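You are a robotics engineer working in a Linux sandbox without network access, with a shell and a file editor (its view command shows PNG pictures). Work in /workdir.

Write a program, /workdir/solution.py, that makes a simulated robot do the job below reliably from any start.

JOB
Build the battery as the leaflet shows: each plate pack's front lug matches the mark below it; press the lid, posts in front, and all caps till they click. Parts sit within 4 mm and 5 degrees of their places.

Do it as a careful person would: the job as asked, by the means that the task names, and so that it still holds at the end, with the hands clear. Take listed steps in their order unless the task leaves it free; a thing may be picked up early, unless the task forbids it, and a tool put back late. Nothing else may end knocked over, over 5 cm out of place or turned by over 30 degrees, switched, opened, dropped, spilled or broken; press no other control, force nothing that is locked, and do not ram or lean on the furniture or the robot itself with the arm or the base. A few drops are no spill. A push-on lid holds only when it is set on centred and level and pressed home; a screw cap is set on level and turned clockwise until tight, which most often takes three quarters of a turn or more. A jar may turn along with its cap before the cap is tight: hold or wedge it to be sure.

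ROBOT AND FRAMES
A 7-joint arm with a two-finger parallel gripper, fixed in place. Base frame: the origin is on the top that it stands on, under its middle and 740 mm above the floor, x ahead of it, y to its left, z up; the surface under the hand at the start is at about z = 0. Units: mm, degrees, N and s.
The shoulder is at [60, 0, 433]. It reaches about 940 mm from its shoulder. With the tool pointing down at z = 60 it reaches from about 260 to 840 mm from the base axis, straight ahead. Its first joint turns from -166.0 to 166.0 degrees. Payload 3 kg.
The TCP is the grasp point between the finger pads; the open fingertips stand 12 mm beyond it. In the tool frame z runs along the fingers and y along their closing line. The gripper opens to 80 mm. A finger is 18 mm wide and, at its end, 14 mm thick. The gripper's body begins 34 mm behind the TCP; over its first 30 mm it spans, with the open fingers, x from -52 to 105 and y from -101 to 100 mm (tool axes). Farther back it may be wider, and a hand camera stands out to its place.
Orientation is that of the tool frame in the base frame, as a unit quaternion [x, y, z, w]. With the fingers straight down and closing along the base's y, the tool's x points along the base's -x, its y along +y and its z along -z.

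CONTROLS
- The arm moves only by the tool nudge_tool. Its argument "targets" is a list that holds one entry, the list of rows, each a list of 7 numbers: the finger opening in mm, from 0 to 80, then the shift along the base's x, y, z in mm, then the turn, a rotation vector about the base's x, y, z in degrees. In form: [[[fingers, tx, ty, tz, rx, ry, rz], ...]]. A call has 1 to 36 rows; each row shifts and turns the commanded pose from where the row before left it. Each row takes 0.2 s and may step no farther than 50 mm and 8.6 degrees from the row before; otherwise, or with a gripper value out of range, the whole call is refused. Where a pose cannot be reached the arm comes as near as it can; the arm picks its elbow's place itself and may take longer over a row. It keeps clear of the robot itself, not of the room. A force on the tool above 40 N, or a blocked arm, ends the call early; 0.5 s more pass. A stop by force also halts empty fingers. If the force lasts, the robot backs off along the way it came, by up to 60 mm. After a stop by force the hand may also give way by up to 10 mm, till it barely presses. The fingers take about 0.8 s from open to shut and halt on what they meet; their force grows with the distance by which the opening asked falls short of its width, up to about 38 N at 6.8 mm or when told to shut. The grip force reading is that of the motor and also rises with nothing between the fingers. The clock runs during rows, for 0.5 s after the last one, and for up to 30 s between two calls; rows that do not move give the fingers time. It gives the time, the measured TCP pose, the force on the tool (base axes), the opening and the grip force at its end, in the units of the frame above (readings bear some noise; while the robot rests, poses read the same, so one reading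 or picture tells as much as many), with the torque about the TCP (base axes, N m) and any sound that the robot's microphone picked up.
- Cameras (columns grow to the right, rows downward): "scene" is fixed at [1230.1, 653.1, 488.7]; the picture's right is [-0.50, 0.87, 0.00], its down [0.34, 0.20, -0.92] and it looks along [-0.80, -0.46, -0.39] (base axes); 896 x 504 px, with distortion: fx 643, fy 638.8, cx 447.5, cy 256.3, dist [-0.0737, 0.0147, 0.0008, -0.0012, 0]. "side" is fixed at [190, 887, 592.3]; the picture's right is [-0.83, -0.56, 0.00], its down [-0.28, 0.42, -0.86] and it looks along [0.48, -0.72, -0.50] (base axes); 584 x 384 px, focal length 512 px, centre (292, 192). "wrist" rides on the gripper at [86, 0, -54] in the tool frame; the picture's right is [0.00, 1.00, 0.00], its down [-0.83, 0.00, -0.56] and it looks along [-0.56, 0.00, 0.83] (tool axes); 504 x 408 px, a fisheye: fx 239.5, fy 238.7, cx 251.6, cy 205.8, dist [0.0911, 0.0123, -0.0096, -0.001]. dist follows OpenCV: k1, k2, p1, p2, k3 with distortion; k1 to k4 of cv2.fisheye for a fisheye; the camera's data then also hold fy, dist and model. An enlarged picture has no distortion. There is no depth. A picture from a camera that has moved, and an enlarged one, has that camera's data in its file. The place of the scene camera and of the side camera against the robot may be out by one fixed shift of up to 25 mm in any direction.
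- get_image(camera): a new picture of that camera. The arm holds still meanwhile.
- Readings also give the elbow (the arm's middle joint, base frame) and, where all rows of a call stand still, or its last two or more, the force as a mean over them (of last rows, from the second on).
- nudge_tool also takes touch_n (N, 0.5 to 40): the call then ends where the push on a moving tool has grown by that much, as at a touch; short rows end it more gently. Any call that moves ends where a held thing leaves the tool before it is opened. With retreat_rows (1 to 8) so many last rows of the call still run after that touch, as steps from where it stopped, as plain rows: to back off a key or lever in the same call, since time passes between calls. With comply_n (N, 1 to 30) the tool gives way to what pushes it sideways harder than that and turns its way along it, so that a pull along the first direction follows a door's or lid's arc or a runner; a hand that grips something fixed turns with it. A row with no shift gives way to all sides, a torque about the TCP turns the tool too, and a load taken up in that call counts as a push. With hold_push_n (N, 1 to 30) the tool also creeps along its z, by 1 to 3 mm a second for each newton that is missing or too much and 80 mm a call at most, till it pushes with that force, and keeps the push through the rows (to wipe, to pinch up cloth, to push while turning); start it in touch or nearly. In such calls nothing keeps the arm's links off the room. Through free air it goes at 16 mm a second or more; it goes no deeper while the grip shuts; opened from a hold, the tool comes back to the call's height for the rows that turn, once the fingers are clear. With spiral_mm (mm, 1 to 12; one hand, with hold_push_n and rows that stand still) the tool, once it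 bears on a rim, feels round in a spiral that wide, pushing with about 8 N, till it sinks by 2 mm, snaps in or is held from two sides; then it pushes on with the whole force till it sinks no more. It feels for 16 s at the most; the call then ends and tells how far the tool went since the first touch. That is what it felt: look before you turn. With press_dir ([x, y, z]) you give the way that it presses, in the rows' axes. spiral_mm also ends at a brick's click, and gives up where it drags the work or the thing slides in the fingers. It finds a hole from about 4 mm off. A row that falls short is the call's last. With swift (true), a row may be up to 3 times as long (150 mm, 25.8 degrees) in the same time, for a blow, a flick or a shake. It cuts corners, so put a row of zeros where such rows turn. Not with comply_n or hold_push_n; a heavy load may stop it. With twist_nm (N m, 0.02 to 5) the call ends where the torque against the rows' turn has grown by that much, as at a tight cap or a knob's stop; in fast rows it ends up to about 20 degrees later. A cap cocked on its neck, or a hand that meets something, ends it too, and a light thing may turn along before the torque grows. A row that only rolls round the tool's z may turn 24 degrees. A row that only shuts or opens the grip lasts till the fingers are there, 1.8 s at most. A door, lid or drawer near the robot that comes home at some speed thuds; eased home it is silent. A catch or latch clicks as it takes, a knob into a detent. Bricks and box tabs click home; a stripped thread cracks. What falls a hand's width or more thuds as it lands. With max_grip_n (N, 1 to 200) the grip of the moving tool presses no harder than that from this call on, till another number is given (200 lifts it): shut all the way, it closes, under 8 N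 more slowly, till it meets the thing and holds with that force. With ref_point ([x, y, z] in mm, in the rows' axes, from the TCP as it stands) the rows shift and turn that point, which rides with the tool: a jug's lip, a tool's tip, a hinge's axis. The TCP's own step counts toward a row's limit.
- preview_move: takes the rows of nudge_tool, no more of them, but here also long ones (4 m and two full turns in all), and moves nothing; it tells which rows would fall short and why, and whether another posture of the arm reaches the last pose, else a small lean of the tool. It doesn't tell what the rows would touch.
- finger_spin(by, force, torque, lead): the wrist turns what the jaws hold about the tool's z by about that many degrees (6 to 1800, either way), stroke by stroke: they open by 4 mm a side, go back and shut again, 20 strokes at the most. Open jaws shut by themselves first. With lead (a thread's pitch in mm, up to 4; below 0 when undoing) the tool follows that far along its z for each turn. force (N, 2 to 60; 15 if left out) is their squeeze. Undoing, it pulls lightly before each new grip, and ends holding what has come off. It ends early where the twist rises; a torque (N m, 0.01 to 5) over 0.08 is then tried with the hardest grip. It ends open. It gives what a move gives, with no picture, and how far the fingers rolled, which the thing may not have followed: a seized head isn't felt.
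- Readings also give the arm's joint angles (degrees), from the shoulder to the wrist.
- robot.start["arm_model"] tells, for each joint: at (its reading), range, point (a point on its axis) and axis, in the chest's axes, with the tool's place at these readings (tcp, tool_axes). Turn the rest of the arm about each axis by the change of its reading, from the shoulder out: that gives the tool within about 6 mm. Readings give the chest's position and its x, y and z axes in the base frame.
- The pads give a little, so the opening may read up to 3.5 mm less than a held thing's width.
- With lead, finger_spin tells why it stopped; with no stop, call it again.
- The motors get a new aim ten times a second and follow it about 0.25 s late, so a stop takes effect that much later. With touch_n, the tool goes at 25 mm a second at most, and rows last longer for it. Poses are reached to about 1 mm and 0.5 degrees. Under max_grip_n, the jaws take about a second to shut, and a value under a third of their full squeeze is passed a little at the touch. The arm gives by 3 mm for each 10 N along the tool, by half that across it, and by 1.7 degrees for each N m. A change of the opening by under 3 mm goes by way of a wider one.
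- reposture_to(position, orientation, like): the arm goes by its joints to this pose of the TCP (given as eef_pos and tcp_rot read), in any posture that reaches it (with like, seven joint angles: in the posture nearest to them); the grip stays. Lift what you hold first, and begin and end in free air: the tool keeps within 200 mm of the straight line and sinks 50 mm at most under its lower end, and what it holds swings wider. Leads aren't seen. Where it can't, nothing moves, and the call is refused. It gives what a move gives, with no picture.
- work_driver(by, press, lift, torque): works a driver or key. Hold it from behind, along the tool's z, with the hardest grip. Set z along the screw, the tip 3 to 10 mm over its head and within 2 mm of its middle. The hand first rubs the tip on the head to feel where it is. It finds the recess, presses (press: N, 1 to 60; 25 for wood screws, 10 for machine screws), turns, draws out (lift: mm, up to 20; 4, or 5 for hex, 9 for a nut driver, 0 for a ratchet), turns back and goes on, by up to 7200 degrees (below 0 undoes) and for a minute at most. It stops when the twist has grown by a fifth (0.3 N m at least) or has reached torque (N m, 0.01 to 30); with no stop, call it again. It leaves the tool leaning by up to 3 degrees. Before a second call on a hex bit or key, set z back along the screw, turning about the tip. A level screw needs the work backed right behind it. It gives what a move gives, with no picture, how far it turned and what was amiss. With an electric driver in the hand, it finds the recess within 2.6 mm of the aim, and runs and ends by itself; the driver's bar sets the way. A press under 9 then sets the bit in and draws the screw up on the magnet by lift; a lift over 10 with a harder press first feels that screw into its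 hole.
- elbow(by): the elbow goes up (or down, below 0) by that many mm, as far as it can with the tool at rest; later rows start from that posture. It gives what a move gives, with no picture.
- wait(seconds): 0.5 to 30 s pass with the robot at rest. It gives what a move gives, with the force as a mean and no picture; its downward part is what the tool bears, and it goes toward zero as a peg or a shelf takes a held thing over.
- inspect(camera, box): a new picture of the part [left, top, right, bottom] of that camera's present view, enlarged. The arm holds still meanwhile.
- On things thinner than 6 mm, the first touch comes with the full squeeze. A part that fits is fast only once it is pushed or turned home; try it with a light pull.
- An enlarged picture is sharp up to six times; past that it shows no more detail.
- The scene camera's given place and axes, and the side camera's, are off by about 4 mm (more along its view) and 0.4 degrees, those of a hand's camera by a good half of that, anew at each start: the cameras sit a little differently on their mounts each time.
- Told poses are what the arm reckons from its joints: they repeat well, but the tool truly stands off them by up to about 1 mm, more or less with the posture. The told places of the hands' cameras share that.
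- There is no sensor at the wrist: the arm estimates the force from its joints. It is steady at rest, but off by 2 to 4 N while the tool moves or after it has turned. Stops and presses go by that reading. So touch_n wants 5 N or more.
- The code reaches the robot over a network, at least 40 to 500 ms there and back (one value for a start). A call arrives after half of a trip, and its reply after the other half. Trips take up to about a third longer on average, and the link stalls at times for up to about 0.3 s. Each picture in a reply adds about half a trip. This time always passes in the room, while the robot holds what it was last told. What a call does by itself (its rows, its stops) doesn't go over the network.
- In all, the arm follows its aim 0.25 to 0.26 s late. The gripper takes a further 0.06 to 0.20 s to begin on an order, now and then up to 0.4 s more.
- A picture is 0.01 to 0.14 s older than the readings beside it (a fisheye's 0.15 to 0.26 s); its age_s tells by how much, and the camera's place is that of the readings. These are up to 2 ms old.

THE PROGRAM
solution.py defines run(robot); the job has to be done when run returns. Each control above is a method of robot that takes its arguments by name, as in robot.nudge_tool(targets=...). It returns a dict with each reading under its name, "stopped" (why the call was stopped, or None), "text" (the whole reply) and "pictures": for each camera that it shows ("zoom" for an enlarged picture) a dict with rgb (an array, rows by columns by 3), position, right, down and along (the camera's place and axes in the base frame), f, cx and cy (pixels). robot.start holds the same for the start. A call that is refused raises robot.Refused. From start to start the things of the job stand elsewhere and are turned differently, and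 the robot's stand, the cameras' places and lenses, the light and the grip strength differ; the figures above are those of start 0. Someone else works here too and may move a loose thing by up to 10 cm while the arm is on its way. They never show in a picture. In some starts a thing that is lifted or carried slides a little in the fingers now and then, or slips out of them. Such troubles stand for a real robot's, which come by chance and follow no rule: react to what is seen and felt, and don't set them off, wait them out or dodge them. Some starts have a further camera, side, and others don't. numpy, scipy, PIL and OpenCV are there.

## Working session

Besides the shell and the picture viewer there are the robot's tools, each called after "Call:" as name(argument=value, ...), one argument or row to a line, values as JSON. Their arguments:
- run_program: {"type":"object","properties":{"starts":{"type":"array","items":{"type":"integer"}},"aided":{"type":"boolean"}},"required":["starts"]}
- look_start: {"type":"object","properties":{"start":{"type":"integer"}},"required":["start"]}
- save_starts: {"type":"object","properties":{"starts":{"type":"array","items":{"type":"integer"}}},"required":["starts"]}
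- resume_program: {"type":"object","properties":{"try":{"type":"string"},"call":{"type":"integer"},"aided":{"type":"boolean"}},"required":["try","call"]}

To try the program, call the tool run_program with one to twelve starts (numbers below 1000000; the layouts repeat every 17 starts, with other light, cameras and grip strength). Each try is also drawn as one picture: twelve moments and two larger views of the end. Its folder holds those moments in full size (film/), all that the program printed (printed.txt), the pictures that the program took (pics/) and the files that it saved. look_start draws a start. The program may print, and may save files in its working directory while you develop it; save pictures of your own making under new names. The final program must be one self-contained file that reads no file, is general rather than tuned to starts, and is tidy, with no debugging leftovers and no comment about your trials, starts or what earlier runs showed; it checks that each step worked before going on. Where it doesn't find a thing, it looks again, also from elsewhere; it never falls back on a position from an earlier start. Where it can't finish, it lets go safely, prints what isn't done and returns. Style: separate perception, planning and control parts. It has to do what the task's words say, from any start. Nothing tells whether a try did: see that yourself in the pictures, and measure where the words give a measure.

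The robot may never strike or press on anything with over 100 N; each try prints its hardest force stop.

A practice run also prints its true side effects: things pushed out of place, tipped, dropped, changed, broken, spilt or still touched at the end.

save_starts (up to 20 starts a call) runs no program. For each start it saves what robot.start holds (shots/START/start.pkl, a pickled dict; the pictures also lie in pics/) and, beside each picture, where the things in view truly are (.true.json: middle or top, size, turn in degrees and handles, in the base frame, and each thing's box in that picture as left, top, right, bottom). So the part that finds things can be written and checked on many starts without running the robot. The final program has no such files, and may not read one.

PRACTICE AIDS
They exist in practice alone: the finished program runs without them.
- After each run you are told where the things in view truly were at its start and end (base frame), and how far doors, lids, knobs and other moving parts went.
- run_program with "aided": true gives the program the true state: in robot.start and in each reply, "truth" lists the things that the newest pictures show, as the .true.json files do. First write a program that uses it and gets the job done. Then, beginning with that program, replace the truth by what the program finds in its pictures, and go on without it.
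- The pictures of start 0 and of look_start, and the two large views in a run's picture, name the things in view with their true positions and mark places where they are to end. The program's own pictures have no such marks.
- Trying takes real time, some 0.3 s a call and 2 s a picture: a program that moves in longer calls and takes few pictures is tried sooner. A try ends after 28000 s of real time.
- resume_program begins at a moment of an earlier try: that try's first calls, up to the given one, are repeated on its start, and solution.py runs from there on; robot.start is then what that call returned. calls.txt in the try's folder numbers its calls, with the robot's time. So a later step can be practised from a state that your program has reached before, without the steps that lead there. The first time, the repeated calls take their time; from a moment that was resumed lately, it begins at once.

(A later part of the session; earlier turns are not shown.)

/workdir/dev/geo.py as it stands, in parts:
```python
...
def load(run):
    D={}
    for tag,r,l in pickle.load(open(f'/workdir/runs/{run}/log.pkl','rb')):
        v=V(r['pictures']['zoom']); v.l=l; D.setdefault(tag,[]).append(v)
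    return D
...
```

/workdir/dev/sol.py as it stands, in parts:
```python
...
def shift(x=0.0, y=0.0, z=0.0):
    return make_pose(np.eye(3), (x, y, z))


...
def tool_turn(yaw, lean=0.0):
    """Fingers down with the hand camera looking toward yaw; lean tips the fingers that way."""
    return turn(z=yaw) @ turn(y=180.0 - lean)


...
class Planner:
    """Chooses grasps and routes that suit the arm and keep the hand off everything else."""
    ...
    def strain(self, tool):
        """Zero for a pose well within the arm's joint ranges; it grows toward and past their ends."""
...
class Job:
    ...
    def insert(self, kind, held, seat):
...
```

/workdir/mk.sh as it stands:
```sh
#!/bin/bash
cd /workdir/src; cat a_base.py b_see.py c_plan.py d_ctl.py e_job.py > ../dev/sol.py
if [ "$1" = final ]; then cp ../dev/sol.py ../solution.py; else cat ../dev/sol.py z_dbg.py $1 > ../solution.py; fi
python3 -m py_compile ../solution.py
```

```bash
cd /workdir && cat src/e_job.py src/z_dbg.py
```

```text
# =============================================================================================
# The job
# =============================================================================================

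class Job:
    def __init__(self, robot):
        self.arm = Arm(robot)
        self.eyes = Eyes(robot, self.arm)
        self.planner = Planner(robot.start)
        self.case = self.marks = None
        self.loose, self.built, self.holders = [], [], []

    def go(self, goal, height=TRAVEL_HEIGHT):
        self.arm.follow(self.planner.route(self.arm.aim, goal, height))

    def obstacles(self, but=None):
        return ([CASE_BODY.at(self.case), CASE_JIG.at(self.case), leaflet_zone(self.case)] + self.holders
                + [part.box for part in self.loose if part is not but] + self.built)

    def find_case(self):
        arm, eyes, planner = self.arm, self.eyes, self.planner
        guesses = [guess for view in eyes.fixed() + [eyes.wide()] for guess in spot_case(view)]
        for _, guess in sorted(guesses, key=lambda entry: -entry[0]):
            middle = guess[:3, 3]
            station = planner.station(middle, bearing(planner.outward(middle)), SURVEY_HEIGHT, 110)
            height = max(arm.aim[2, 3], SURVEY_HEIGHT + 30)
            arm.follow(planner.route(arm.aim, make_pose(arm.aim[:3, :3], station[:3, 3]), height)[:-1])
            self.go(station)
            likeness, case = max(spot_case(eyes.wide()), key=lambda entry: entry[0], default=(0, None))
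            if likeness < 0.75:
                continue
            stations = [planner.station(case[:3, 3], bearing(case[:, 0]) + yaw, height, setback)
                        for yaw, height, setback in ((90, 195, 135), (-90, 195, 135), (0, 225, 86), (180, 225, 86))]
            stations.remove(max(stations[2:], key=lambda tool: abs(planner.roll(tool)))) if False else None
            stations = stations[:2] + [min(stations[2:], key=lambda tool: abs(planner.roll(tool)))]
            views = [eyes.close(CASE_BODY.at(case).grown(10).points(40))]
            for station in sorted(stations, key=planner.roll):
                self.go(station)
                views.append(eyes.close(Box((-88, -56, -25), (88, 56, 0)).at(case).points(40)))
            case, mount, support = calibrate(views, case)
            if support < 0.6:
                continue
            eyes.mount = eyes.mount @ mount
            for view in views:
                view.pose = view.pose @ mount
            for case in (case, case @ turn(z=180)):
                marks = read_marks(views, case)
                if marks:
                    self.case, self.marks = case, marks
                    return
        raise Setback("the case was not found")

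    def survey(self, centre, swerve=0.0):
        views = []
        self.arm.opening = 80
        for station in self.planner.survey_stations(centre, self.case, swerve):
            self.go(station)
            views.append(self.eyes.wide())
        parts = spot_parts(views, self.case)
        self.loose = [part for part in parts if CASE_BODY.at(self.case).grown((10, 10, 80)).distance(part.middle) > 0]

    def choose(self, part, seat):
        for transfer in self.planner.transfers(part, seat, self.obstacles(part))[:30]:
            take = part.pose @ transfer.grasp
            hover = shift(z=part.kind.draw) @ take
            leave = transfer.seat @ transfer.grasp
            there = self.planner.route(self.arm.aim, hover)
            back = self.planner.route(hover, leave, self.carry_height(part.kind))
            if self.arm.can_follow(there[:-2:5] + there[-2:] + [take, hover] + back[:-2:5] + back[-2:]):
                return transfer
        raise Setback(f"no way to grasp the {part.kind.name}")

    def carry_height(self, kind):
        return max(TRAVEL_HEIGHT, RIM_HEIGHT + 35 + kind.grip_height)

    def pick(self, part, seat):
        arm, kind = self.arm, part.kind
        part.pose = shift(*transform(part.pose, (0, 0, kind.grip_height))) @ turn(z=bearing(part.pose[:, 0])) @ shift(z=-kind.grip_height)
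        transfer = self.choose(part, seat)
        arm.opening = kind.opening + 12
        views = []
        hover = shift(z=kind.draw) @ part.pose @ transfer.grasp
        self.go(self.planner.overhead(hover, TRAVEL_HEIGHT + 20))
        for stage in range(2):
            corners = np.vstack([corners for corners, _ in kind.shape.outlines])
            views.append(self.eyes.close(Box(corners.min(0), corners.max(0), part.pose).grown(8).points(40)))
            pose, support = fit_resting(views, part)
            if support < 0.5:
                raise Setback(f"the {kind.name} is not where it was")
            part.pose = pose
            take = part.pose @ transfer.grasp
            if stage == 0:
                arm.follow([shift(z=kind.draw) @ take], stride=30)
        arm.opening = kind.opening
        arm.settle(shift(z=18) @ take, tolerance=0.5)
        if arm.feel((take[2, 3] - arm.pose[2, 3]) * UP, 10):
            raise Setback("the fingers met something")
        arm.grip(0)
        if not arm.holds(kind):
            arm.grip(kind.opening)
            raise Setback(f"the fingers missed the {kind.name}")
        held = inverse(arm.pose) @ part.pose
        held = shift(y=-transform(held, (0, 0, kind.grip_height))[1]) @ held
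        arm.follow([shift(z=kind.draw) @ arm.aim], stride=10)
        return held, transfer.seat

    def insert(self, kind, held, seat):
        arm = self.arm
        above = shift(z=kind.entry + (32 if kind is PACK else 30 if kind is LID else 24)) @ seat
        self.go(above @ inverse(held), self.carry_height(kind))
        for attempt in range(3):
            if not arm.holds(kind):
                raise Setback(f"the {kind.name} slipped out")
            view = self.eyes.close(kind.bounds.grown(8).at(arm.pose @ held).points(40))
            held, support = fit_held(view, kind, arm.pose, held)
            arm.follow([above @ inverse(held)], stride=10)
            arm.settle(shift(z=kind.entry + 4) @ seat @ inverse(held), held[:3, 3])
            rest, clicks = arm.force[2], arm.clicks
            arm.feel(-(kind.entry + 7) * UP)
            short = (arm.pose @ held)[2, 3] - seat[2, 3]
            if short < 4:
                for _ in range(8):
                    if not kind.clicks or arm.clicks > clicks or arm.force[2] - rest > 28:
                        break
                    arm.push(2)
                if not kind.clicks or arm.clicks > clicks:
                    arm.push(arm.aim[2, 3] - arm.pose[2, 3])
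                    arm.grip(kind.opening)
                    arm.follow([shift(z=25) @ arm.aim], stride=15)
                    return
            arm.follow([shift(z=above[2, 3] - seat[2, 3] - short) @ arm.pose], stride=10)
        raise Setback(f"the {kind.name} does not go in")

    def fit(self, kind, seat):
        for attempt in range(3):
            try:
                parts = [part for part in self.loose if part.kind is kind]
                if not parts:
                    raise Setback(f"no {kind.name} in sight")
                part = min(parts, key=lambda p: (not kind.is_round and p.pose[:3, 1] @ seat[:3, 1] < 0,
                                                 abs(length(self.planner.outward(p.middle)) - 500)))
                held, turned = self.pick(part, seat)
                self.loose.remove(part)
                self.insert(kind, held, turned)
                return
            except Setback as setback:
                print("setback:", setback)
                if self.arm.holds(kind):
                    raise
                self.survey(self.case[:3, 3])

    def build(self):
        self.find_case()
        self.survey(self.case[:3, 3])
        for part in self.loose:
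            if part.kind is PACK:
                self.holders.append(Box((-15, -45, -10), (15, 45, 24)).at(shift(*part.middle[:2], 6) @ turn(z=bearing(part.pose[:, 0]))))
        for colour in ("red", "blue"):
            for x, mark in zip(CELLS, self.marks):
                if mark == colour:
                    seat = self.case @ shift(x, 0, -PACK_DEPTH) @ turn(z=0 if mark == "red" else 180)
                    self.fit(PACK, seat)
                    self.built.append(Box((-7.5, -23, 80), (7.5, 23, 101), seat))
        lid = self.case @ shift(z=-LID_DEPTH)
        self.fit(LID, lid)
        self.built += [Box((-79.2, -47.6, 0), (79.2, 47.6, 28.2), lid), Box((-73.5, -14, 28), (73.5, 14, 43), lid)]
        for x in CELLS:
            seat = lid @ shift(x, 0, VENT_FOOT)
            self.fit(VENT_CAP, seat)
            self.built.append(VENT_CAP.bounds.at(seat))
        self.fit(POST_CAP, lid @ shift(*PLUS_POST))
        self.arm.follow([shift(z=100) @ self.arm.aim])


def run(robot):
    try:
        Job(robot).build()
    except Setback as setback:
        print("Not done:", setback)


# ---- practice wrapper (not part of the final program) ----
import pickle as _pk, time as _tm, traceback as _tb
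np.set_printoptions(precision=2, suppress=True, linewidth=200)
_S = {"truth": [], "n": 0, "log": [], "tcp": None}
_NAMES = {"plate pack": "plate pack", "lid": "battery lid", "vent cap": "vent cap", "plus post cap": "plus post cap"}
def _near(name, p):
    L = [t for t in _S["truth"] if t["name"] == _NAMES.get(name, name)]
    return min(L, key=lambda t: length(np.array(t["centre"]) - p)) if L else None
def _cmp(kind, pose):
    m = Part(kind, pose).middle; t = _near(kind.name, m)
    s = f"{kind.name} mid {m.round(1)} yaw {bearing(pose[:, 0]):.1f} tilt {tilt(pose):.1f}"
    return s + (f" | ERR {(m - t['centre']).round(1)} true yaw {t['yaw']} tilt {t['tilt']}" if t else "")
class _Robot:
    def __init__(s, r): s.r = r; s.start = r.start; s.Refused = r.Refused; _S["truth"] = r.start.get("truth", [])
    def __getattr__(s, name):
        def f(**k):
            _S["n"] += 1
            r = getattr(s.r, name)(**k)
            if r.get("truth"): _S["truth"] = r["truth"]
            if "eef_pos" in r:
                ex = {a: b for a, b in r.items() if a not in ("stopped", "text", "time", "eef_pos", "tcp_rot", "ft_force", "moment", "finger_gap", "grasp_force", "joint angles", "elbow", "chest position", "chest axes", "pictures", "truth", "mean force", "stops so far") and not a.startswith(("joints allow", "stopped in"))}
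                st = (r["stopped"] or "").replace("the force on the tool changed by as much as was asked; the commanded pose now lies on the row's line, as far along as the tool got", "TOUCH")
                h = ""
                if r["grasp_force"] > 3 and r["finger_gap"] > 3 and _S["truth"]:
                    T = make_pose(Rotation.from_quat(r["tcp_rot"]).as_matrix(), r["eef_pos"])
                    nm = min((PACK, LID, VENT_CAP, POST_CAP), key=lambda q: abs(q.grip_width - r["finger_gap"]))
                    t = _near(nm.name, transform(T, (0, 0, nm.grip_height / 2)))
                    if t: h = f"held {transform(inverse(T), t['centre']).round(1)} tilt {t['tilt']}"
                print(f"  #{_S['n']} t{r['time']} {name[:5]} n{len(k.get('targets', [[]])[0])} {r['eef_pos']} F{r['ft_force']} g{r['finger_gap']}/{r['grasp_force']} q{[int(j) for j in r['joint angles']]} e{[int(j) for j in r['elbow']]} {h} {st} {ex or ''}")
            elif name == "preview_move" and "short" in r["text"]: print(f"  #{_S['n']} preview", r["text"][:150])
            return r
        return f
def _wrap(name, show):
    g = globals()[name]
    def f(*a, **k):
        t0 = _tm.time(); keep = _pk.dumps(_flat(a)); r = g(*a, **k)
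        print(f"{name}[{len(_S['log'])}] @{_S['n']} ({_tm.time() - t0:.1f}s)", show(a, r)); _S["log"].append((name, keep, _S["truth"], _S["n"]))
        return r
    globals()[name] = f
def _flat(a):
    if isinstance(a, (list, tuple)): return [_flat(b) for b in a]
    if isinstance(a, View):
        d = dict(a.__dict__); d["image"] = None; d["screens"] = _flat(a.screens); return {"View": d}
    if isinstance(a, Box): return {"Box": (a.low, a.high, a.pose)}
    if isinstance(a, Kind): return {"Kind": a.name}
    if isinstance(a, Part): return {"Part": (a.kind.name, a.pose)}
    return a
_vi = View.__init__
def _vinit(s, picture, mount=np.eye(4), gains=None, screens=()):
    _vi(s, picture, mount, gains, screens); s.n = _S["n"]; s.gains = neutral_gains(picture["rgb"]) if gains is None else gains
View.__init__ = _vinit
_wrap("spot_case", lambda a, r: [(round(l, 2), p[:2, 3].round(), round(bearing(p[:, 0]))) for l, p in r])
_wrap("calibrate", lambda a, r: f"case {r[0][:3, 3]} yaw {bearing(r[0][:, 0]):.2f} mount {difference(np.eye(4), r[1])} support {r[2]:.2f}")
_wrap("read_marks", lambda a, r: r)
_wrap("spot_parts", lambda a, r: f"{len(r)} parts" + "".join("\n      " + _cmp(p.kind, p.pose) for p in r))
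_wrap("fit_resting", lambda a, r: f"views {len(a[0])} support {r[1]:.2f} " + _cmp(a[1].kind, r[0]))
_wrap("fit_held", lambda a, r: f"support {r[1]:.2f} slide {difference(np.eye(4), r[0] @ inverse(a[3]))} " + _cmp(a[1], a[2] @ r[0]))
for _n, _f in globals().get("_EXTRA", {}).items(): _wrap(_n, _f)
_run = run
def run(robot):
    t0 = _tm.time()
    try: _run(_Robot(robot))
    except Exception: print("CRASH", _tb.format_exc())
    _pk.dump(_S["log"], open("log.pkl", "wb")); print("real", round(_tm.time() - t0), "cpu", round(_tm.process_time())); print(" " * 3000)
```

```bash
cd /workdir && ./mk.sh && cat > dev/t2.py <<'E'
import sys,pickle; sys.path.insert(0,'/workdir/dev')
from sol import *
np.set_printoptions(precision=1,suppress=True,linewidth=200)
s=pickle.load(open('/workdir/shots/0/start.pkl','rb'))
print(s['arm_model'])
p=Planner(s); print(p.shoulder,p.upper_arm,p.forearm,p.hand_length,p.hand_offset)
for r,z in ((202,104),(214,33),(241,33),(241,104),(280,33),(350,160),(335,195),(335,300),(700,43),(760,43),(780,43),(800,43),(837,43),(832,104)):
    print(r,z,[round(p.strain(shift(60+r,0,z)@tool_turn(0,l)),1) for l in (-26,-20,-14,-7,0,7,14,20,26,32,40)])
E
python3 dev/t2.py; cat dev/lay.py
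```

```text
{'at': [36.51, -4.7, 2.61, 148.63, 0.35, 36.03, 38.83], 'range': [[-164.0, 164.0], [-99.0, 99.0], [-164.0, 164.0], [6.0, 174.0], [-164.0, 164.0], [-33.0, 179.0], [-209.0, 119.0]], 'point': [[60.0, 0.0, 0.0], [60.0, 0.0, 0.0], [39.2, -15.4, 315.0], [103.0, 36.5, 321.7], [330.8, 220.4, 59.9], [330.8, 220.4, 59.9], [399.4, 275.6, -47.0]], 'axis': [[0.0, 0.0, 1.0], [-0.5949, 0.8038, 0.0], [-0.0658, -0.0487, 0.9966], [-0.6308, 0.7759, -0.0037], [0.4587, 0.369, -0.8083], [-0.627, 0.779, -0.0002], [0.0006, 0.0003, -1.0]], 'slides': [False, False, False, False, False, False, False], 'tcp': [399.4, 275.7, -147.0], 'tool_axes': [[-1.0, 0.0, -0.0006], [0.0, 1.0, 0.0003], [0.0006, 0.0003, -1.0]]}
[ 59.9  -0.1 433. ] 326.6070115597643 392.7483800093898 206.95774999999998 87.97824999501007
202 104 [0.0, np.float64(2.5), np.float64(11.9), np.float64(21.1), np.float64(27.5), np.float64(40.1), np.float64(55.8), np.float64(65.9), np.float64(72.4), np.float64(75.6), np.float64(77.8)]
214 33 [0.0, 0.0, 0.0, 0.0, np.float64(5.0), np.float64(18.9), np.float64(32.5), np.float64(43.6), np.float64(53.8), np.float64(63.0), np.float64(73.7)]
241 33 [0.0, 0.0, 0.0, 0.0, 0.0, np.float64(13.0), np.float64(26.4), np.float64(37.5), np.float64(47.8), np.float64(57.3), np.float64(68.5)]
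241 104 [0.0, 0.0, 0.0, np.float64(5.2), np.float64(13.1), np.float64(19.1), np.float64(35.9), np.float64(47.5), np.float64(56.1), np.float64(61.4), np.float64(68.0)]
280 33 [0.0, 0.0, 0.0, 0.0, 0.0, np.float64(5.3), np.float64(18.3), np.float64(29.2), np.float64(39.6), np.float64(49.3), np.float64(60.9)]
350 160 [0.0, 0.0, 0.0, 0.0, 0.0, 0.0, 0.0, 0.0, np.float64(10.3), np.float64(22.4), np.float64(37.0)]
335 195 [0.0, 0.0, 0.0, 0.0, 0.0, 0.0, np.float64(7.0), np.float64(13.0), np.float64(19.3), np.float64(33.6), np.float64(48.5)]
335 300 [0.0, 0.0, 0.0, 0.0, 0.0, 0.0, np.float64(8.5), np.float64(18.8), np.float64(28.0), np.float64(35.6), np.float64(41.9)]
700 43 [inf, np.float64(8.5), 0.0, 0.0, 0.0, 0.0, 0.0, 0.0, 0.0, 0.0, 0.0]
760 43 [inf, inf, inf, inf, 0.0, 0.0, 0.0, 0.0, 0.0, 0.0, 0.0]
780 43 [inf, inf, inf, inf, inf, 0.0, 0.0, 0.0, 0.0, 0.0, 0.0]
800 43 [inf, inf, inf, inf, inf, inf, 0.0, 0.0, 0.0, 0.0, 0.0]
837 43 [inf, inf, inf, inf, inf, inf, inf, inf, np.float64(10.7), np.float64(3.7), 0.0]
832 104 [inf, inf, inf, inf, inf, inf, np.float64(13.2), 0.0, 0.0, 0.0, 0.0]
import json,glob,numpy as np,pickle
def things(s):
    T={}
    for f in glob.glob(f'/workdir/shots/{s}/pics/*.true.json'):
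        for t in json.load(open(f))['things']:
            T[(t['name'],tuple(t.get('centre',t.get('top',[0]))))]=t
    return list(T.values())
def frame(s):
    T=things(s)
    V=[t for t in T if t['name']=='vent cap']
    yaw=V[0]['yaw']
    a=np.radians(yaw);R=np.array([[np.cos(a),np.sin(a)],[-np.sin(a),np.cos(a)]])
    c=np.mean([t['centre'][:2] for t in V],0)-R.T@[265,-35]
    return c,yaw,R
if __name__=='__main__':
  import sys
  for s in map(int,sys.argv[1:]):
    T=things(s)
    c,yaw,R=frame(s)
    d=pickle.load(open(f'shots/{s}/start.pkl','rb'))
    print('==',s,c.round(),yaw,'chest',d['chest position'],'base in case frame',(R@-c).round(), 'tcp', (R@(d['eef_pos'][:2]-c)).round())
    for n in sorted(set(t['name'] for t in T)):
        L=[t for t in T if t['name']==n]
        print('   ',n,L[0]['size'],L[0]['foot_top_z'],[(*[int(round(x)) for x in R@(np.array(t['centre'][:2])-c)],int((t['yaw']-yaw+180)%360-180)) for t in L] if n!='vent cap' else '', 'r',int(min(np.hypot(*t['centre'][:2]) for t in L)),int(max(np.hypot(*t['centre'][:2]) for t in L)))
```

Call:
run_program(
  starts=[0],
  aided=true,
)

```text
start 0: the program ran to its end; ended at 266 s after 188 calls; force stops 0; side effects: none; picture: runs/008_start0/film.png
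truly, at the start (base frame, mm): plate pack middle [835.0, 105.0, 57.0], turned 180.0 degrees; plate pack middle [785.0, 105.0, 57.0], turned 180.0 degrees; plate pack middle [735.0, 105.0, 57.0], turned 180.0 degrees; plate pack middle [385.0, 105.0, 57.0], turned 0.0 degrees; plate pack middle [335.0, 105.0, 57.0], turned 0.0 degrees; plate pack middle [285.0, 105.0, 57.0], turned 0.0 degrees; battery lid middle [665.0, 380.0, 22.0], turned 87.0 degrees; vent cap middle [335.0, 260.0, 21.0], turned 180.0 degrees; vent cap middle [295.0, 260.0, 21.0], turned 180.0 degrees; vent cap middle [255.0, 260.0, 21.0], turned 180.0 degrees; vent cap middle [335.0, 220.0, 21.0], turned 180.0 degrees; vent cap middle [295.0, 220.0, 21.0], turned 180.0 degrees; vent cap middle [255.0, 220.0, 21.0], turned 180.0 degrees; plus post cap middle [493.0, 359.0, 10.0], turned 172.0 degrees; battery case middle [560.0, 205.0, 52.0], turned 180.0 degrees; leaflet middle [471.0, -106.0, 133.0], turned 167.0 degrees
truly, at the end (base frame, mm): plate pack middle [835.0, 105.0, 57.0], turned 180.0 degrees; plate pack middle [548.0, 203.0, 62.0], turned 0.0 degrees; plate pack middle [622.0, 205.0, 62.0], turned -180.0 degrees; plate pack middle [573.0, 203.0, 62.0], turned -180.0 degrees; plate pack middle [524.0, 203.0, 62.0], turned -180.0 degrees; plate pack middle [597.0, 206.0, 62.0], turned 0.0 degrees; battery lid middle [665.0, 380.0, 22.0], turned 87.0 degrees; vent cap middle [335.0, 260.0, 21.0], turned 180.0 degrees; vent cap middle [295.0, 260.0, 21.0], turned 180.0 degrees; vent cap middle [255.0, 260.0, 21.0], turned 180.0 degrees; vent cap middle [335.0, 220.0, 21.0], turned 180.0 degrees; vent cap middle [295.0, 220.0, 21.0], turned 180.0 degrees; vent cap middle [255.0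, 220.0, 21.0], turned 180.0 degrees; plus post cap middle [493.0, 359.0, 10.0], turned 172.0 degrees; battery case middle [561.0, 204.0, 52.0], turned -180.0 degrees; leaflet middle [471.0, -106.0, 133.0], turned 167.0 degrees
```

```bash
cd /workdir && head -c 14000 runs/008_start0/printed.txt | cut -c1-220
```

```text
spot_case[0] @3 (0.1s) [(np.float64(0.97), array([542., 201.]), 0), (np.float64(0.69), array([ 363., -460.]), 62), (np.float64(0.69), array([-954.,  228.]), 7)]
spot_case[1] @3 (0.0s) [(np.float64(0.97), array([559., 202.]), 2)]
spot_case[2] @3 (0.0s) [(np.float64(0.74), array([ 835., -425.]), 129), (np.float64(0.95), array([564., 204.]), -3)]
  #4 t3.1 nudge n8 [519.7, 190.6, 329.8] F[-1.9, -0.6, -1.4] g80.0/0.0 q[28, 0, -5, 135, 0, 45, 22] e[134, 29, 749]   
  #5 t4.8 nudge n5 [520.1, 191.3, 299.8] F[-1.3, 0.0, -3.7] g80.0/0.1 q[27, 2, -5, 136, 0, 40, 0] e[150, 39, 745]   
spot_case[3] @6 (0.0s) [(np.float64(0.96), array([563., 205.]), 1)]
  #8 t9.1 nudge n16 [561.7, 254.0, 195.2] F[-0.7, -1.7, 2.5] g80.0/0.1 q[42, 25, -15, 124, 12, 32, 107] e[225, 123, 685]   
  #10 t12.6 nudge n13 [563.0, 205.2, 225.1] F[-0.1, -0.4, -1.1] g80.0/0.2 q[23, 17, -1, 128, 0, 33, 20] e[222, 67, 708]   
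  #12 t16.3 nudge n14 [563.1, 155.9, 195.4] F[-2.0, -1.4, -3.2] g80.0/0.1 q[4, 20, 12, 131, -9, 28, -66] e[243, 31, 701]   
calibrate[4] @13 (0.3s) case [560.91 204.05  96.  ] yaw 0.94 mount [-2.87 -1.93  0.93  0.05  0.63 -0.42] support 0.85
read_marks[5] @13 (0.0s) None
read_marks[6] @13 (0.0s) ['red', 'blue', 'red', 'blue', 'red', 'blue']
  #14 t19.7 nudge n11 [609.2, 163.2, 300.6] F[-1.4, 0.1, -2.1] g80.0/0.1 q[12, 13, 4, 121, -1, 44, -4] e[209, 39, 721]   
  #16 t21.6 nudge n5 [502.4, 239.0, 300.0] F[-0.9, -0.1, -1.9] g80.0/0.1 q[18, 3, 9, 135, 0, 40, 6] e[149, 44, 744]   
  #18 t23.7 nudge n6 [345.2, 172.6, 299.7] F[-1.3, -0.6, -0.7] g80.0/0.1 q[23, -25, 8, 166, 6, 38, 4] e[-1, -13, 753]   
  #20 t25.6 nudge n5 [396.2, 76.6, 300.4] F[-2.3, 0.5, -1.9] g80.0/0.0 q[14, -22, -1, 164, 0, 38, -9] e[14, -14, 755]   
spot_parts[7] @21 (0.3s) 13 parts
      plate pack mid [386.1 106.8  58.5] yaw 0.9 tilt 2.7 | ERR [1.1 1.8 1.5] true yaw 0.0 tilt 0
      plate pack mid [286.6 103.9  61.5] yaw 0.7 tilt 1.2 | ERR [ 1.6 -1.1  4.5] true yaw 0.0 tilt 0
      plate pack mid [336.4 106.9  61.6] yaw 1.8 tilt 4.5 | ERR [1.4 1.9 4.6] true yaw 0.0 tilt 0
      plate pack mid [796.  110.3  49.7] yaw -170.7 tilt 5.6 | ERR [11.   5.3 -7.3] true yaw 180.0 tilt 0
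      plate pack mid [740.2 113.1  53.6] yaw -168.4 tilt 9.2 | ERR [ 5.2  8.1 -3.4] true yaw 180.0 tilt 0
      lid mid [661.  379.2  22.7] yaw 89.2 tilt 1.4 | ERR [-4.  -0.8  0.7] true yaw 87.0 tilt 0
      plus post cap mid [490.6 359.5  10.5] yaw 0.0 tilt 0.0 | ERR [-2.4  0.5  0.5] true yaw 172.0 tilt 0
      vent cap mid [334.3 258.4  22.4] yaw 0.0 tilt 0.0 | ERR [-0.7 -1.6  1.4] true yaw 180.0 tilt 0
      vent cap mid [253.7 257.9  22.4] yaw 0.0 tilt 0.0 | ERR [-1.3 -2.1  1.4] true yaw 180.0 tilt 0
      vent cap mid [254.2 217.7  22.2] yaw 0.0 tilt 0.0 | ERR [-0.8 -2.3  1.2] true yaw 180.0 tilt 0
      vent cap mid [334.1 218.4  23.8] yaw 0.0 tilt 0.0 | ERR [-0.9 -1.6  2.8] true yaw 180.0 tilt 0
      vent cap mid [294.1 218.8  22.6] yaw 0.0 tilt 0.0 | ERR [-0.9 -1.2  1.6] true yaw 180.0 tilt 0
      vent cap mid [293.5 258.1  23.3] yaw 0.0 tilt 0.0 | ERR [-1.5 -1.9  2.3] true yaw 180.0 tilt 0
  #23 t29.7 nudge n11 [741.3, 104.9, 214.5] F[-0.8, -0.2, -2.0] g70.0/0.0 q[10, 39, -2, 93, 2, 46, -4] e[321, 46, 623]   
fit_resting[8] @24 (0.0s) views 1 support 0.49 plate pack mid [736.3 104.1  57.5] yaw -178.3 tilt 0.0 | ERR [ 1.3 -0.9  0.5] true yaw 180.0 tilt 0
setback: the plate pack is not where it was
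  #25 t31.8 nudge n6 [608.9, 162.9, 300.3] F[-2.1, -1.7, -2.7] g80.0/0.1 q[15, 13, 0, 121, 0, 44, -5] e[209, 42, 721]   
  #27 t33.7 nudge n5 [501.9, 239.7, 300.2] F[-2.3, -1.4, -1.3] g80.0/0.0 q[22, 3, 6, 135, 0, 40, 6] e[150, 46, 744]   
  #29 t35.8 nudge n6 [345.4, 172.8, 299.9] F[-1.8, -1.6, -1.7] g80.0/0.1 q[26, -25, 5, 166, 4, 38, 6] e[2, -19, 754]   
  #31 t37.7 nudge n5 [396.1, 76.8, 299.9] F[-1.5, -1.3, -3.5] g80.0/0.0 q[16, -22, -4, 164, -2, 38, -7] e[16, -20, 755]   
spot_parts[9] @32 (0.3s) 13 parts
      plate pack mid [739.9 108.9  54.3] yaw -176.0 tilt 1.9 | ERR [ 4.9  3.9 -2.7] true yaw 180.0 tilt 0
      plate pack mid [386.  106.6  58.6] yaw 0.8 tilt 2.6 | ERR [1.  1.6 1.6] true yaw 0.0 tilt 0
      plate pack mid [792.5 108.4  52.9] yaw -176.6 tilt 1.0 | ERR [ 7.5  3.4 -4.1] true yaw 180.0 tilt 0
      plate pack mid [286.6 101.8  60.5] yaw 0.9 tilt 1.7 | ERR [ 1.6 -3.2  3.5] true yaw 0.0 tilt 0
      plate pack mid [336.6 106.5  60.7] yaw 1.8 tilt 3.6 | ERR [1.6 1.5 3.7] true yaw 0.0 tilt 0
      lid mid [659.1 378.6  26.6] yaw 89.0 tilt 1.4 | ERR [-5.9 -1.4  4.6] true yaw 87.0 tilt 0
      plus post cap mid [490.6 359.7  11.3] yaw 0.0 tilt 0.0 | ERR [-2.4  0.7  1.3] true yaw 172.0 tilt 0
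      vent cap mid [334.  258.2  22.7] yaw 0.0 tilt 0.0 | ERR [-1.  -1.8  1.7] true yaw 180.0 tilt 0
      vent cap mid [254.  218.2  21.4] yaw 0.0 tilt 0.0 | ERR [-1.  -1.8  0.4] true yaw 180.0 tilt 0
      vent cap mid [334.5 219.7  20.8] yaw 0.0 tilt 0.0 | ERR [-0.5 -0.3 -0.2] true yaw 180.0 tilt 0
      vent cap mid [293.6 258.4  22.3] yaw 0.0 tilt 0.0 | ERR [-1.4 -1.6  1.3] true yaw 180.0 tilt 0
      vent cap mid [294.2 219.   21.4] yaw 0.0 tilt 0.0 | ERR [-0.8 -1.   0.4] true yaw 180.0 tilt 0
      vent cap mid [253.4 258.8  20.8] yaw 0.0 tilt 0.0 | ERR [-1.6 -1.2 -0.2] true yaw 180.0 tilt 0
  #34 t41.9 nudge n11 [740.1, 107.2, 214.6] F[-1.7, -0.6, -1.9] g70.0/0.1 q[13, 39, -5, 94, 4, 46, 2] e[318, 54, 624]   
fit_resting[10] @35 (0.0s) views 1 support 0.67 plate pack mid [735.8 104.5  57.7] yaw -179.1 tilt 0.0 | ERR [ 0.8 -0.5  0.7] true yaw 180.0 tilt 0
  #36 t43.6 nudge n4 [736.0, 104.4, 137.3] F[-0.1, -1.5, -0.9] g70.0/0.1 q[13, 47, -4, 93, 5, 39, 4] e[341, 59, 587]   
fit_resting[11] @37 (0.1s) views 2 support 0.62 plate pack mid [736.7 104.1  55.9] yaw -179.2 tilt 0.0 | ERR [ 1.7 -0.9 -1.1] true yaw 180.0 tilt 0
  #38 t45.1 nudge n3 [736.3, 103.3, 122.3] F[0.1, 0.1, -1.9] g58.0/0.0 q[13, 49, -4, 92, 6, 38, 4] e[346, 58, 577]   
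  #39 t46.2 nudge n2 [737.4, 103.8, 121.2] F[-0.8, 0.3, -0.6] g58.0/0.0 q[13, 49, -4, 92, 5, 38, 4] e[347, 59, 577]   
  #40 t47.2 nudge n2 [736.9, 104.5, 121.3] F[-0.3, 0.2, -1.2] g58.0/0.1 q[13, 49, -4, 92, 5, 38, 4] e[346, 59, 576]   
  #41 t48.7 nudge n4 [736.9, 104.9, 104.1] F[-1.2, -0.2, 1.5] g58.0/0.0 q[12, 51, -4, 91, 6, 37, 4] e[352, 60, 565]   
  #42 t50.3 nudge n1 [736.9, 104.9, 104.2] F[-1.4, -0.1, 1.9] g46.0/38.5 q[13, 51, -4, 91, 6, 37, 4] e[352, 60, 565] held [ 2.1  0.1 47.2] tilt 0  
  #43 t51.9 nudge n5 [736.7, 104.5, 135.4] F[-0.5, -1.9, -4.3] g46.0/37.7 q[13, 47, -4, 93, 5, 39, 4] e[343, 59, 585] held [ 1.9  0.5 47.4] tilt 0  
  #44 t54.6 nudge n10 [622.6, 204.5, 226.7] F[-1.6, -1.1, -3.8] g46.0/38.4 q[25, 25, -5, 116, 3, 38, 16] e[251, 82, 685] held [ 1.8  0.5 47.7] tilt 0  
fit_held[12] @45 (0.1s) support 0.90 slide [ 0.2  -1.03 -0.75 -0.01  0.32 -0.17] plate pack mid [621.9 203.5 179.2] yaw -179.1 tilt 0.3 | ERR [ 0.9 -1.5  0.2] true yaw -180.0 tilt 0
  #46 t56.0 nudge n2 [622.8, 206.0, 226.9] F[-0.6, 0.1, -4.1] g46.0/38.3 q[25, 25, -5, 117, 4, 37, 16] e[251, 82, 685] held [ 2.3 -0.3 47.9] tilt 1  
  #47 t57.2 nudge n3 [623.0, 205.9, 198.7] F[0.0, -0.9, -2.4] g46.0/38.3 q[25, 28, -5, 116, 4, 34, 16] e[264, 88, 671] held [ 2.5 -0.2 47.7] tilt 1  
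  #48 t58.3 nudge n2 [622.1, 205.4, 198.5] F[-0.2, -0.8, -2.3] g46.0/37.4 q[25, 28, -5, 117, 4, 34, 16] e[264, 88, 672] held [ 1.6  0.3 47.5] tilt 1  
  #49 t59.4 nudge n2 [622.1, 205.4, 198.3] F[-0.4, -0.5, -2.4] g46.0/38.2 q[25, 28, -5, 117, 4, 34, 16] e[264, 88, 672] held [ 2.6  0.3 47.3] tilt 0  
  #50 t60.4 nudge n2 [622.9, 206.0, 198.3] F[-0.4, -0.1, -3.3] g46.0/38.4 q[25, 28, -5, 117, 4, 34, 16] e[264, 88, 672] held [ 2.4 -0.3 47.3] tilt 0  
  #51 t61.5 nudge n2 [623.5, 205.0, 197.8] F[-0.3, 0.0, -3.3] g46.0/38.5 q[25, 28, -5, 116, 4, 34, 16] e[264, 88, 672] held [ 2.  -0.3 47.8] tilt 0  
  #52 t65.9 nudge n19 [623.1, 205.4, 109.8] F[-0.7, 0.1, 1.2] g46.0/38.1 q[24, 39, -3, 113, 5, 26, 15] e[304, 104, 623] held [ 2.5 -0.6 47.8] tilt 0  
  #53 t67.3 nudge n3 [622.8, 205.3, 109.9] F[0.5, -0.3, -4.4] g46.0/37.6 q[24, 39, -3, 114, 5, 25, 15] e[304, 104, 624] held [ 2.3 -0.5 46.9] tilt 0  
  #54 t68.4 nudge n1 [622.9, 205.3, 110.0] F[0.8, -0.4, -1.4] g58.0/0.1 q[24, 39, -3, 114, 5, 25, 15] e[304, 104, 624]   
  #55 t69.6 nudge n3 [622.7, 204.8, 134.9] F[-1.9, -0.5, -0.2] g58.0/0.1 q[24, 36, -4, 115, 5, 27, 15] e[293, 98, 639]   
  #57 t72.9 nudge n9 [792.7, 107.1, 215.3] F[0.1, 0.2, -0.9] g70.0/0.0 q[12, 49, -5, 76, 4, 54, 2] e[348, 54, 578]   
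fit_resting[13] @58 (0.0s) views 1 support 0.62 plate pack mid [786.6 104.3  57.4] yaw -179.2 tilt 0.0 | ERR [ 1.6 -0.7  0.4] true yaw 180.0 tilt 0
  #59 t74.7 nudge n4 [786.7, 103.9, 136.9] F[0.2, -1.3, -0.2] g70.0/0.0 q[11, 55, -4, 76, 5, 47, 4] e[363, 56, 543]   
fit_resting[14] @60 (0.1s) views 2 support 0.47 plate pack mid [787.6 104.1  55.5] yaw -179.2 tilt 0.0 | ERR [ 2.6 -0.9 -1.5] true yaw 180.0 tilt 0
setback: the plate pack is not where it was
  #61 t77.4 nudge n9 [609.5, 163.7, 300.3] F[-0.8, -0.4, -1.2] g80.0/0.1 q[17, 13, 0, 121, 0, 45, -5] e[208, 45, 720]   
  #63 t79.3 nudge n5 [502.5, 239.8, 300.2] F[-0.4, -1.5, -0.6] g80.0/0.0 q[23, 3, 4, 135, 0, 40, 6] e[150, 47, 743]   
  #65 t81.4 nudge n6 [346.5, 173.6, 299.9] F[-2.6, -0.3, -0.6] g80.0/0.1 q[27, -25, 3, 166, 2, 38, 7] e[5, -23, 754]   
  #67 t83.3 nudge n5 [397.1, 76.6, 300.2] F[-1.8, -1.0, -1.3] g80.0/0.0 q[18, -22, -6, 164, -3, 38, -6] e[18, -23, 756]   
spot_parts[15] @68 (0.3s) 13 parts
      plate pack mid [621.8 206.6  61.9] yaw -178.6 tilt 2.1 | ERR [ 0.8  1.6 -1.1] true yaw -180.0 tilt 0
      plate pack mid [385.7 105.6  58.3] yaw 0.8 tilt 1.1 | ERR [0.7 0.6 1.3] true yaw 0.0 tilt 0
      plate pack mid [286.4 103.2  60.9] yaw 0.5 tilt 0.3 | ERR [ 1.4 -1.8  3.9] true yaw 0.0 tilt 0
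      plate pack mid [336.2 106.4  60.7] yaw 1.7 tilt 3.6 | ERR [1.2 1.4 3.7] true yaw 0.0 tilt 0
      lid mid [660.8 379.3  23.5] yaw 88.1 tilt 0.0 | ERR [-4.2 -0.7  1.5] true yaw 87.0 tilt 0
      plus post cap mid [491.  360.    9.7] yaw 0.0 tilt 0.0 | ERR [-2.   1.  -0.3] true yaw 172.0 tilt 0
      plus post cap mid [792.4 125.   92.2] yaw 0.0 tilt 0.0 | ERR [ 299.4 -234.    82.2] true yaw 172.0 tilt 0
      vent cap mid [334.1 258.8  20.8] yaw 0.0 tilt 0.0 | ERR [-0.9 -1.2 -0.2] true yaw 180.0 tilt 0
      vent cap mid [293.7 218.3  23.1] yaw 0.0 tilt 0.0 | ERR [-1.3 -1.7  2.1] true yaw 180.0 tilt 0
      vent cap mid [254.2 217.5  23.1] yaw 0.0 tilt 0.0 | ERR [-0.8 -2.5  2.1] true yaw 180.0 tilt 0
      vent cap mid [293.2 259.1  21.3] yaw 0.0 tilt 0.0 | ERR [-1.8 -0.9  0.3] true yaw 180.0 tilt 0
      vent cap mid [253.2 257.9  22.1] yaw 0.0 tilt 0.0 | ERR [-1.8 -2.1  1.1] true yaw 180.0 tilt 0
      vent cap mid [333.9 219.1  22.5] yaw 0.0 tilt 0.0 | ERR [-1.1 -0.9  1.5] true yaw 180.0 tilt 0
  #70 t86.0 nudge n4 [386.0, 104.0, 215.4] F[0.5, 1.1, 0.0] g70.0/0.1 q[17, -6, 0, 166, 0, 19, 16] e[105, 14, 755]   
fit_resting[16] @71 (0.0s) views 1 support 0.52 plate pack mid [385.6 104.3  57.3] yaw 1.3 tilt 0.0 | ERR [ 0.6 -0.7  0.3] true yaw 0.0 tilt 0
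  #72 t87.7 nudge n4 [385.7, 103.8, 136.5] F[-0.8, -1.6, -0.9] g70.0/0.1 q[17, 12, 0, 164, 0, 2, 16] e[204, 46, 723]   
fit_resting[17] @73 (0.1s) views 2 support 0.55 plate pack mid [385.8 104.2  56.7] yaw 1.0 tilt 0.0 | ERR [ 0.8 -0.8 -0.3] true yaw 0.0 tilt 0
  #74 t89.1 nudge n2 [385.4, 103.5, 122.6] F[-0.9, -0.3, 0.1] g58.0/0.0 q[17, 16, 0, 163, 0, 0, 16] e[220, 51, 713]   
  #75 t90.1 nudge n2 [386.3, 103.9, 122.8] F[-0.8, -0.1, 0.2] g58.0/0.0 q[17, 16, 0, 163, 0, 0, 16] e[221, 51, 712]   
  #76 t91.2 nudge n2 [385.8, 104.8, 122.7] F[-0.8, -0.8, -0.4] g58.0/0.0 q[17, 16, 0, 163, 0, 0, 16] e[220, 51, 712]   
  #77 t92.2 nudge n2 [385.8, 104.8, 122.7] F[-0.5, -0.9, -0.4] g58.0/0.1 q[17, 16, 0, 163, 0, 0, 16] e[220, 51, 712]   
  #78 t93.3 nudge n2 [385.5, 104.0, 122.7] F[-0.8, -1.0, -0.3] g58.0/0.1 q[17, 16, 0, 163, 0, 0, 16] e[220, 51, 712]   
  #79 t94.8 nudge n4 [385.8, 104.1, 104.3] F[1.4, -0.4, 0.1] g58.0/0.1 q[17, 21, 0, 161, 0, -3, 16] e[241, 58, 698]   
  #80 t96.5 nudge n1 [385.8, 104.1, 104.5] F[1.5, -0.6, -0.4] g46.0/38.4 q[17, 20, 0, 162, 0, -3, 16] e[241, 58, 698] held [ 1.  -0.2 47.5] tilt 0  
  #81 t98.2 nudge n5 [385.9, 103.4, 136.6] F[-1.4, -1.7, -2.7] g46.0/37.9 q[17, 12, 0, 164, 0, 2, 16] e[204, 45, 722] held [ 1.1 -0.5 47.6] tilt 0  
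  #82 t104.7 nudge n29 [573.0, 204.3, 226.6] F[-2.0, 0.0, -5.2] g46.0/38.3 q[14, 19, 7, 126, -4, 34, -155] e[233, 54, 705] held [ 0.2  0.3 47.6] tilt 0  
fit_held[18] @83 (0.3s) support 0.81 slide [-0.85 -2.19  0.19  0.12  0.41 -0.24] plate pack mid [572.4 206.7 178.6] yaw -179.1 tilt 0.5 | ERR [-0.6  1.7 -0.4] true yaw -180.0 tilt 0
  #84 t106.3 nudge n2 [573.7, 202.7, 227.0] F[-2.4, -0.7, -6.9] g46.0/37.7 q[14, 19, 7, 126, -4, 35, -156] e[233, 53, 704] held [ 0.8 -0.6 48. ] tilt 1  
  #85 t107.5 nudge n3 [573.7, 202.8, 198.4] F[-0.7, 0.9, -5.4] g46.0/37.3 q[14, 22, 7, 126, -5, 31, -155] e[250, 58, 691] held [ 0.8 -0.5 47.4] tilt 1  
  #86 t108.6 nudge n2 [573.7, 202.7, 198.5] F[-1.0, 0.8, -5.5] g46.0/38.5 q[14, 22, 7, 126, -5, 31, -155] e[250, 58, 691] held [ 0.8 -0.6 47.5] tilt 1  
  #87 t109.7 nudge n2 [574.2, 201.9, 199.4] F[-0.9, 0.3, -4.6] g46.0/38.1 q[14, 22, 7, 126, -5, 32, -155] e[248, 57, 693] held [ 0.3 -0.4 48.4] tilt 1  
  #88 t110.7 nudge n2 [574.2, 201.9, 199.1] F[-0.7, 0.3, -4.9] g46.0/37.7 q[14, 22, 7, 126, -5, 31, -155] e[248, 57, 693] held [ 0.3 -0.4 48.1] tilt 1  
  #89 t111.8 nudge n2 [573.4, 202.7, 198.9] F[-0.9, -0.2, -5.2] g46.0/38.0 q[14, 22, 7, 126, -5, 31, -155] e[248, 57, 693] held [ 1.1 -0.6 47.9] tilt 1  
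  #90 t116.5 nudge n19 [573.5, 203.1, 110.5] F[-2.0, 1.2, -2.9] g46.0/38.5 q[14, 35, 5, 123, -8, 22, -153] e[298, 72, 643] held [-0.   0.  47.5] tilt 1 stopped in row 19: TOUCH 
  #91 t117.8 nudge n3 [573.6, 203.1, 110.5] F[-2.6, 2.8, -3.1] g46.0/38.2 q[14, 35, 5, 123, -8, 22, -153] e[297, 70, 643] held [-0.   0.  47.5] tilt 1  
  #92 t118.8 nudge n1 [574.3, 202.2, 110.6] F[-0.9, -0.1, -0.5] g58.0/0.1 q[14, 35, 5, 123, -8, 22, -153] e[299, 71, 644]   
  #93 t120.1 nudg
```

```bash
cd /workdir && grep -v '^  #' runs/008_start0/printed.txt | grep -v '^      ' | cut -c1-200 | tail -n +12; grep preview runs/008_start0/printed.txt | head -5
```

```text
fit_resting[10] @35 (0.0s) views 1 support 0.67 plate pack mid [735.8 104.5  57.7] yaw -179.1 tilt 0.0 | ERR [ 0.8 -0.5  0.7] true yaw 180.0 tilt 0
fit_resting[11] @37 (0.1s) views 2 support 0.62 plate pack mid [736.7 104.1  55.9] yaw -179.2 tilt 0.0 | ERR [ 1.7 -0.9 -1.1] true yaw 180.0 tilt 0
fit_held[12] @45 (0.1s) support 0.90 slide [ 0.2  -1.03 -0.75 -0.01  0.32 -0.17] plate pack mid [621.9 203.5 179.2] yaw -179.1 tilt 0.3 | ERR [ 0.9 -1.5  0.2] true yaw -180.0 tilt 0
fit_resting[13] @58 (0.0s) views 1 support 0.62 plate pack mid [786.6 104.3  57.4] yaw -179.2 tilt 0.0 | ERR [ 1.6 -0.7  0.4] true yaw 180.0 tilt 0
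fit_resting[14] @60 (0.1s) views 2 support 0.47 plate pack mid [787.6 104.1  55.5] yaw -179.2 tilt 0.0 | ERR [ 2.6 -0.9 -1.5] true yaw 180.0 tilt 0
setback: the plate pack is not where it was
spot_parts[15] @68 (0.3s) 13 parts
fit_resting[16] @71 (0.0s) views 1 support 0.52 plate pack mid [385.6 104.3  57.3] yaw 1.3 tilt 0.0 | ERR [ 0.6 -0.7  0.3] true yaw 0.0 tilt 0
fit_resting[17] @73 (0.1s) views 2 support 0.55 plate pack mid [385.8 104.2  56.7] yaw 1.0 tilt 0.0 | ERR [ 0.8 -0.8 -0.3] true yaw 0.0 tilt 0
fit_held[18] @83 (0.3s) support 0.81 slide [-0.85 -2.19  0.19  0.12  0.41 -0.24] plate pack mid [572.4 206.7 178.6] yaw -179.1 tilt 0.5 | ERR [-0.6  1.7 -0.4] true yaw -180.0 tilt 0
fit_resting[19] @96 (0.0s) views 1 support 0.69 plate pack mid [335.8 103.7  57. ] yaw 1.1 tilt 0.0 | ERR [ 0.8 -1.3  0. ] true yaw 0.0 tilt 0
fit_resting[20] @98 (0.1s) views 2 support 0.52 plate pack mid [335.9 103.8  56.9] yaw 1.0 tilt 0.0 | ERR [ 0.9 -1.2 -0.1] true yaw 0.0 tilt 0
fit_held[21] @106 (0.5s) support 0.81 slide [-0.55 -1.93  0.67  0.19  0.28 -0.16] plate pack mid [521.1 206.1 176.4] yaw -178.9 tilt 0.2 | ERR [-0.9  2.1 -0.6] true yaw -180.0 tilt 0
fit_held[22] @115 (0.5s) support 0.83 slide [ 0.29 -0.03 -0.13 -0.48 -0.48 -0.25] plate pack mid [521.4 203.3 178.3] yaw -178.8 tilt 0.5 | ERR [-0.6  2.3  0.3] true yaw -179.0 tilt 1
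fit_resting[23] @125 (0.0s) views 1 support 0.64 plate pack mid [286.4 102.8  53.7] yaw 0.9 tilt 0.0 | ERR [ 1.4 -2.2 -3.3] true yaw 0.0 tilt 0
fit_resting[24] @127 (0.0s) views 2 support 0.59 plate pack mid [286.4 103.8  56. ] yaw 0.9 tilt 0.0 | ERR [ 1.4 -1.2 -1. ] true yaw 0.0 tilt 0
fit_held[25] @134 (0.5s) support 0.84 slide [-0.38 -1.18  0.09 -0.13  0.19 -0.21] plate pack mid [594.3 204.2 179. ] yaw 1.1 tilt 0.3 | ERR [ 1.3 -0.8 -1. ] true yaw 1.0 tilt 0
setback: no plate pack in sight
spot_parts[26] @151 (0.4s) 13 parts
fit_resting[27] @154 (0.0s) views 1 support 0.68 plate pack mid [785.8 104.6  57.3] yaw -179.5 tilt 0.0 | ERR [ 0.8 -0.4  0.3] true yaw 180.0 tilt 0
fit_resting[28] @156 (0.0s) views 2 support 0.61 plate pack mid [786.8 104.2  55.9] yaw -179.2 tilt 0.0 | ERR [ 1.8 -0.8 -1.1] true yaw 180.0 tilt 0
fit_held[29] @164 (0.1s) support 0.87 slide [ 0.13 -1.96 -0.13  0.28  0.47 -0.08] plate pack mid [545.6 207.  178.4] yaw 0.6 tilt 0.5 | ERR [-0.4  2.  -0.6] true yaw 0.0 tilt 0
setback: no plate pack in sight
spot_parts[30] @182 (0.3s) 14 parts
fit_resting[31] @185 (0.0s) views 1 support 0.55 plate pack mid [836.3 104.8  57.9] yaw -179.1 tilt 0.0 | ERR [ 1.3 -0.2  0.9] true yaw 180.0 tilt 0
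fit_resting[32] @187 (0.1s) views 2 support 0.50 plate pack mid [837.3 104.6  55.7] yaw -179.2 tilt 0.0 | ERR [ 2.3 -0.4 -1.3] true yaw 180.0 tilt 0
setback: the plate pack is not where it was
Not done: the arm fell short
real 222 cpu 10
```

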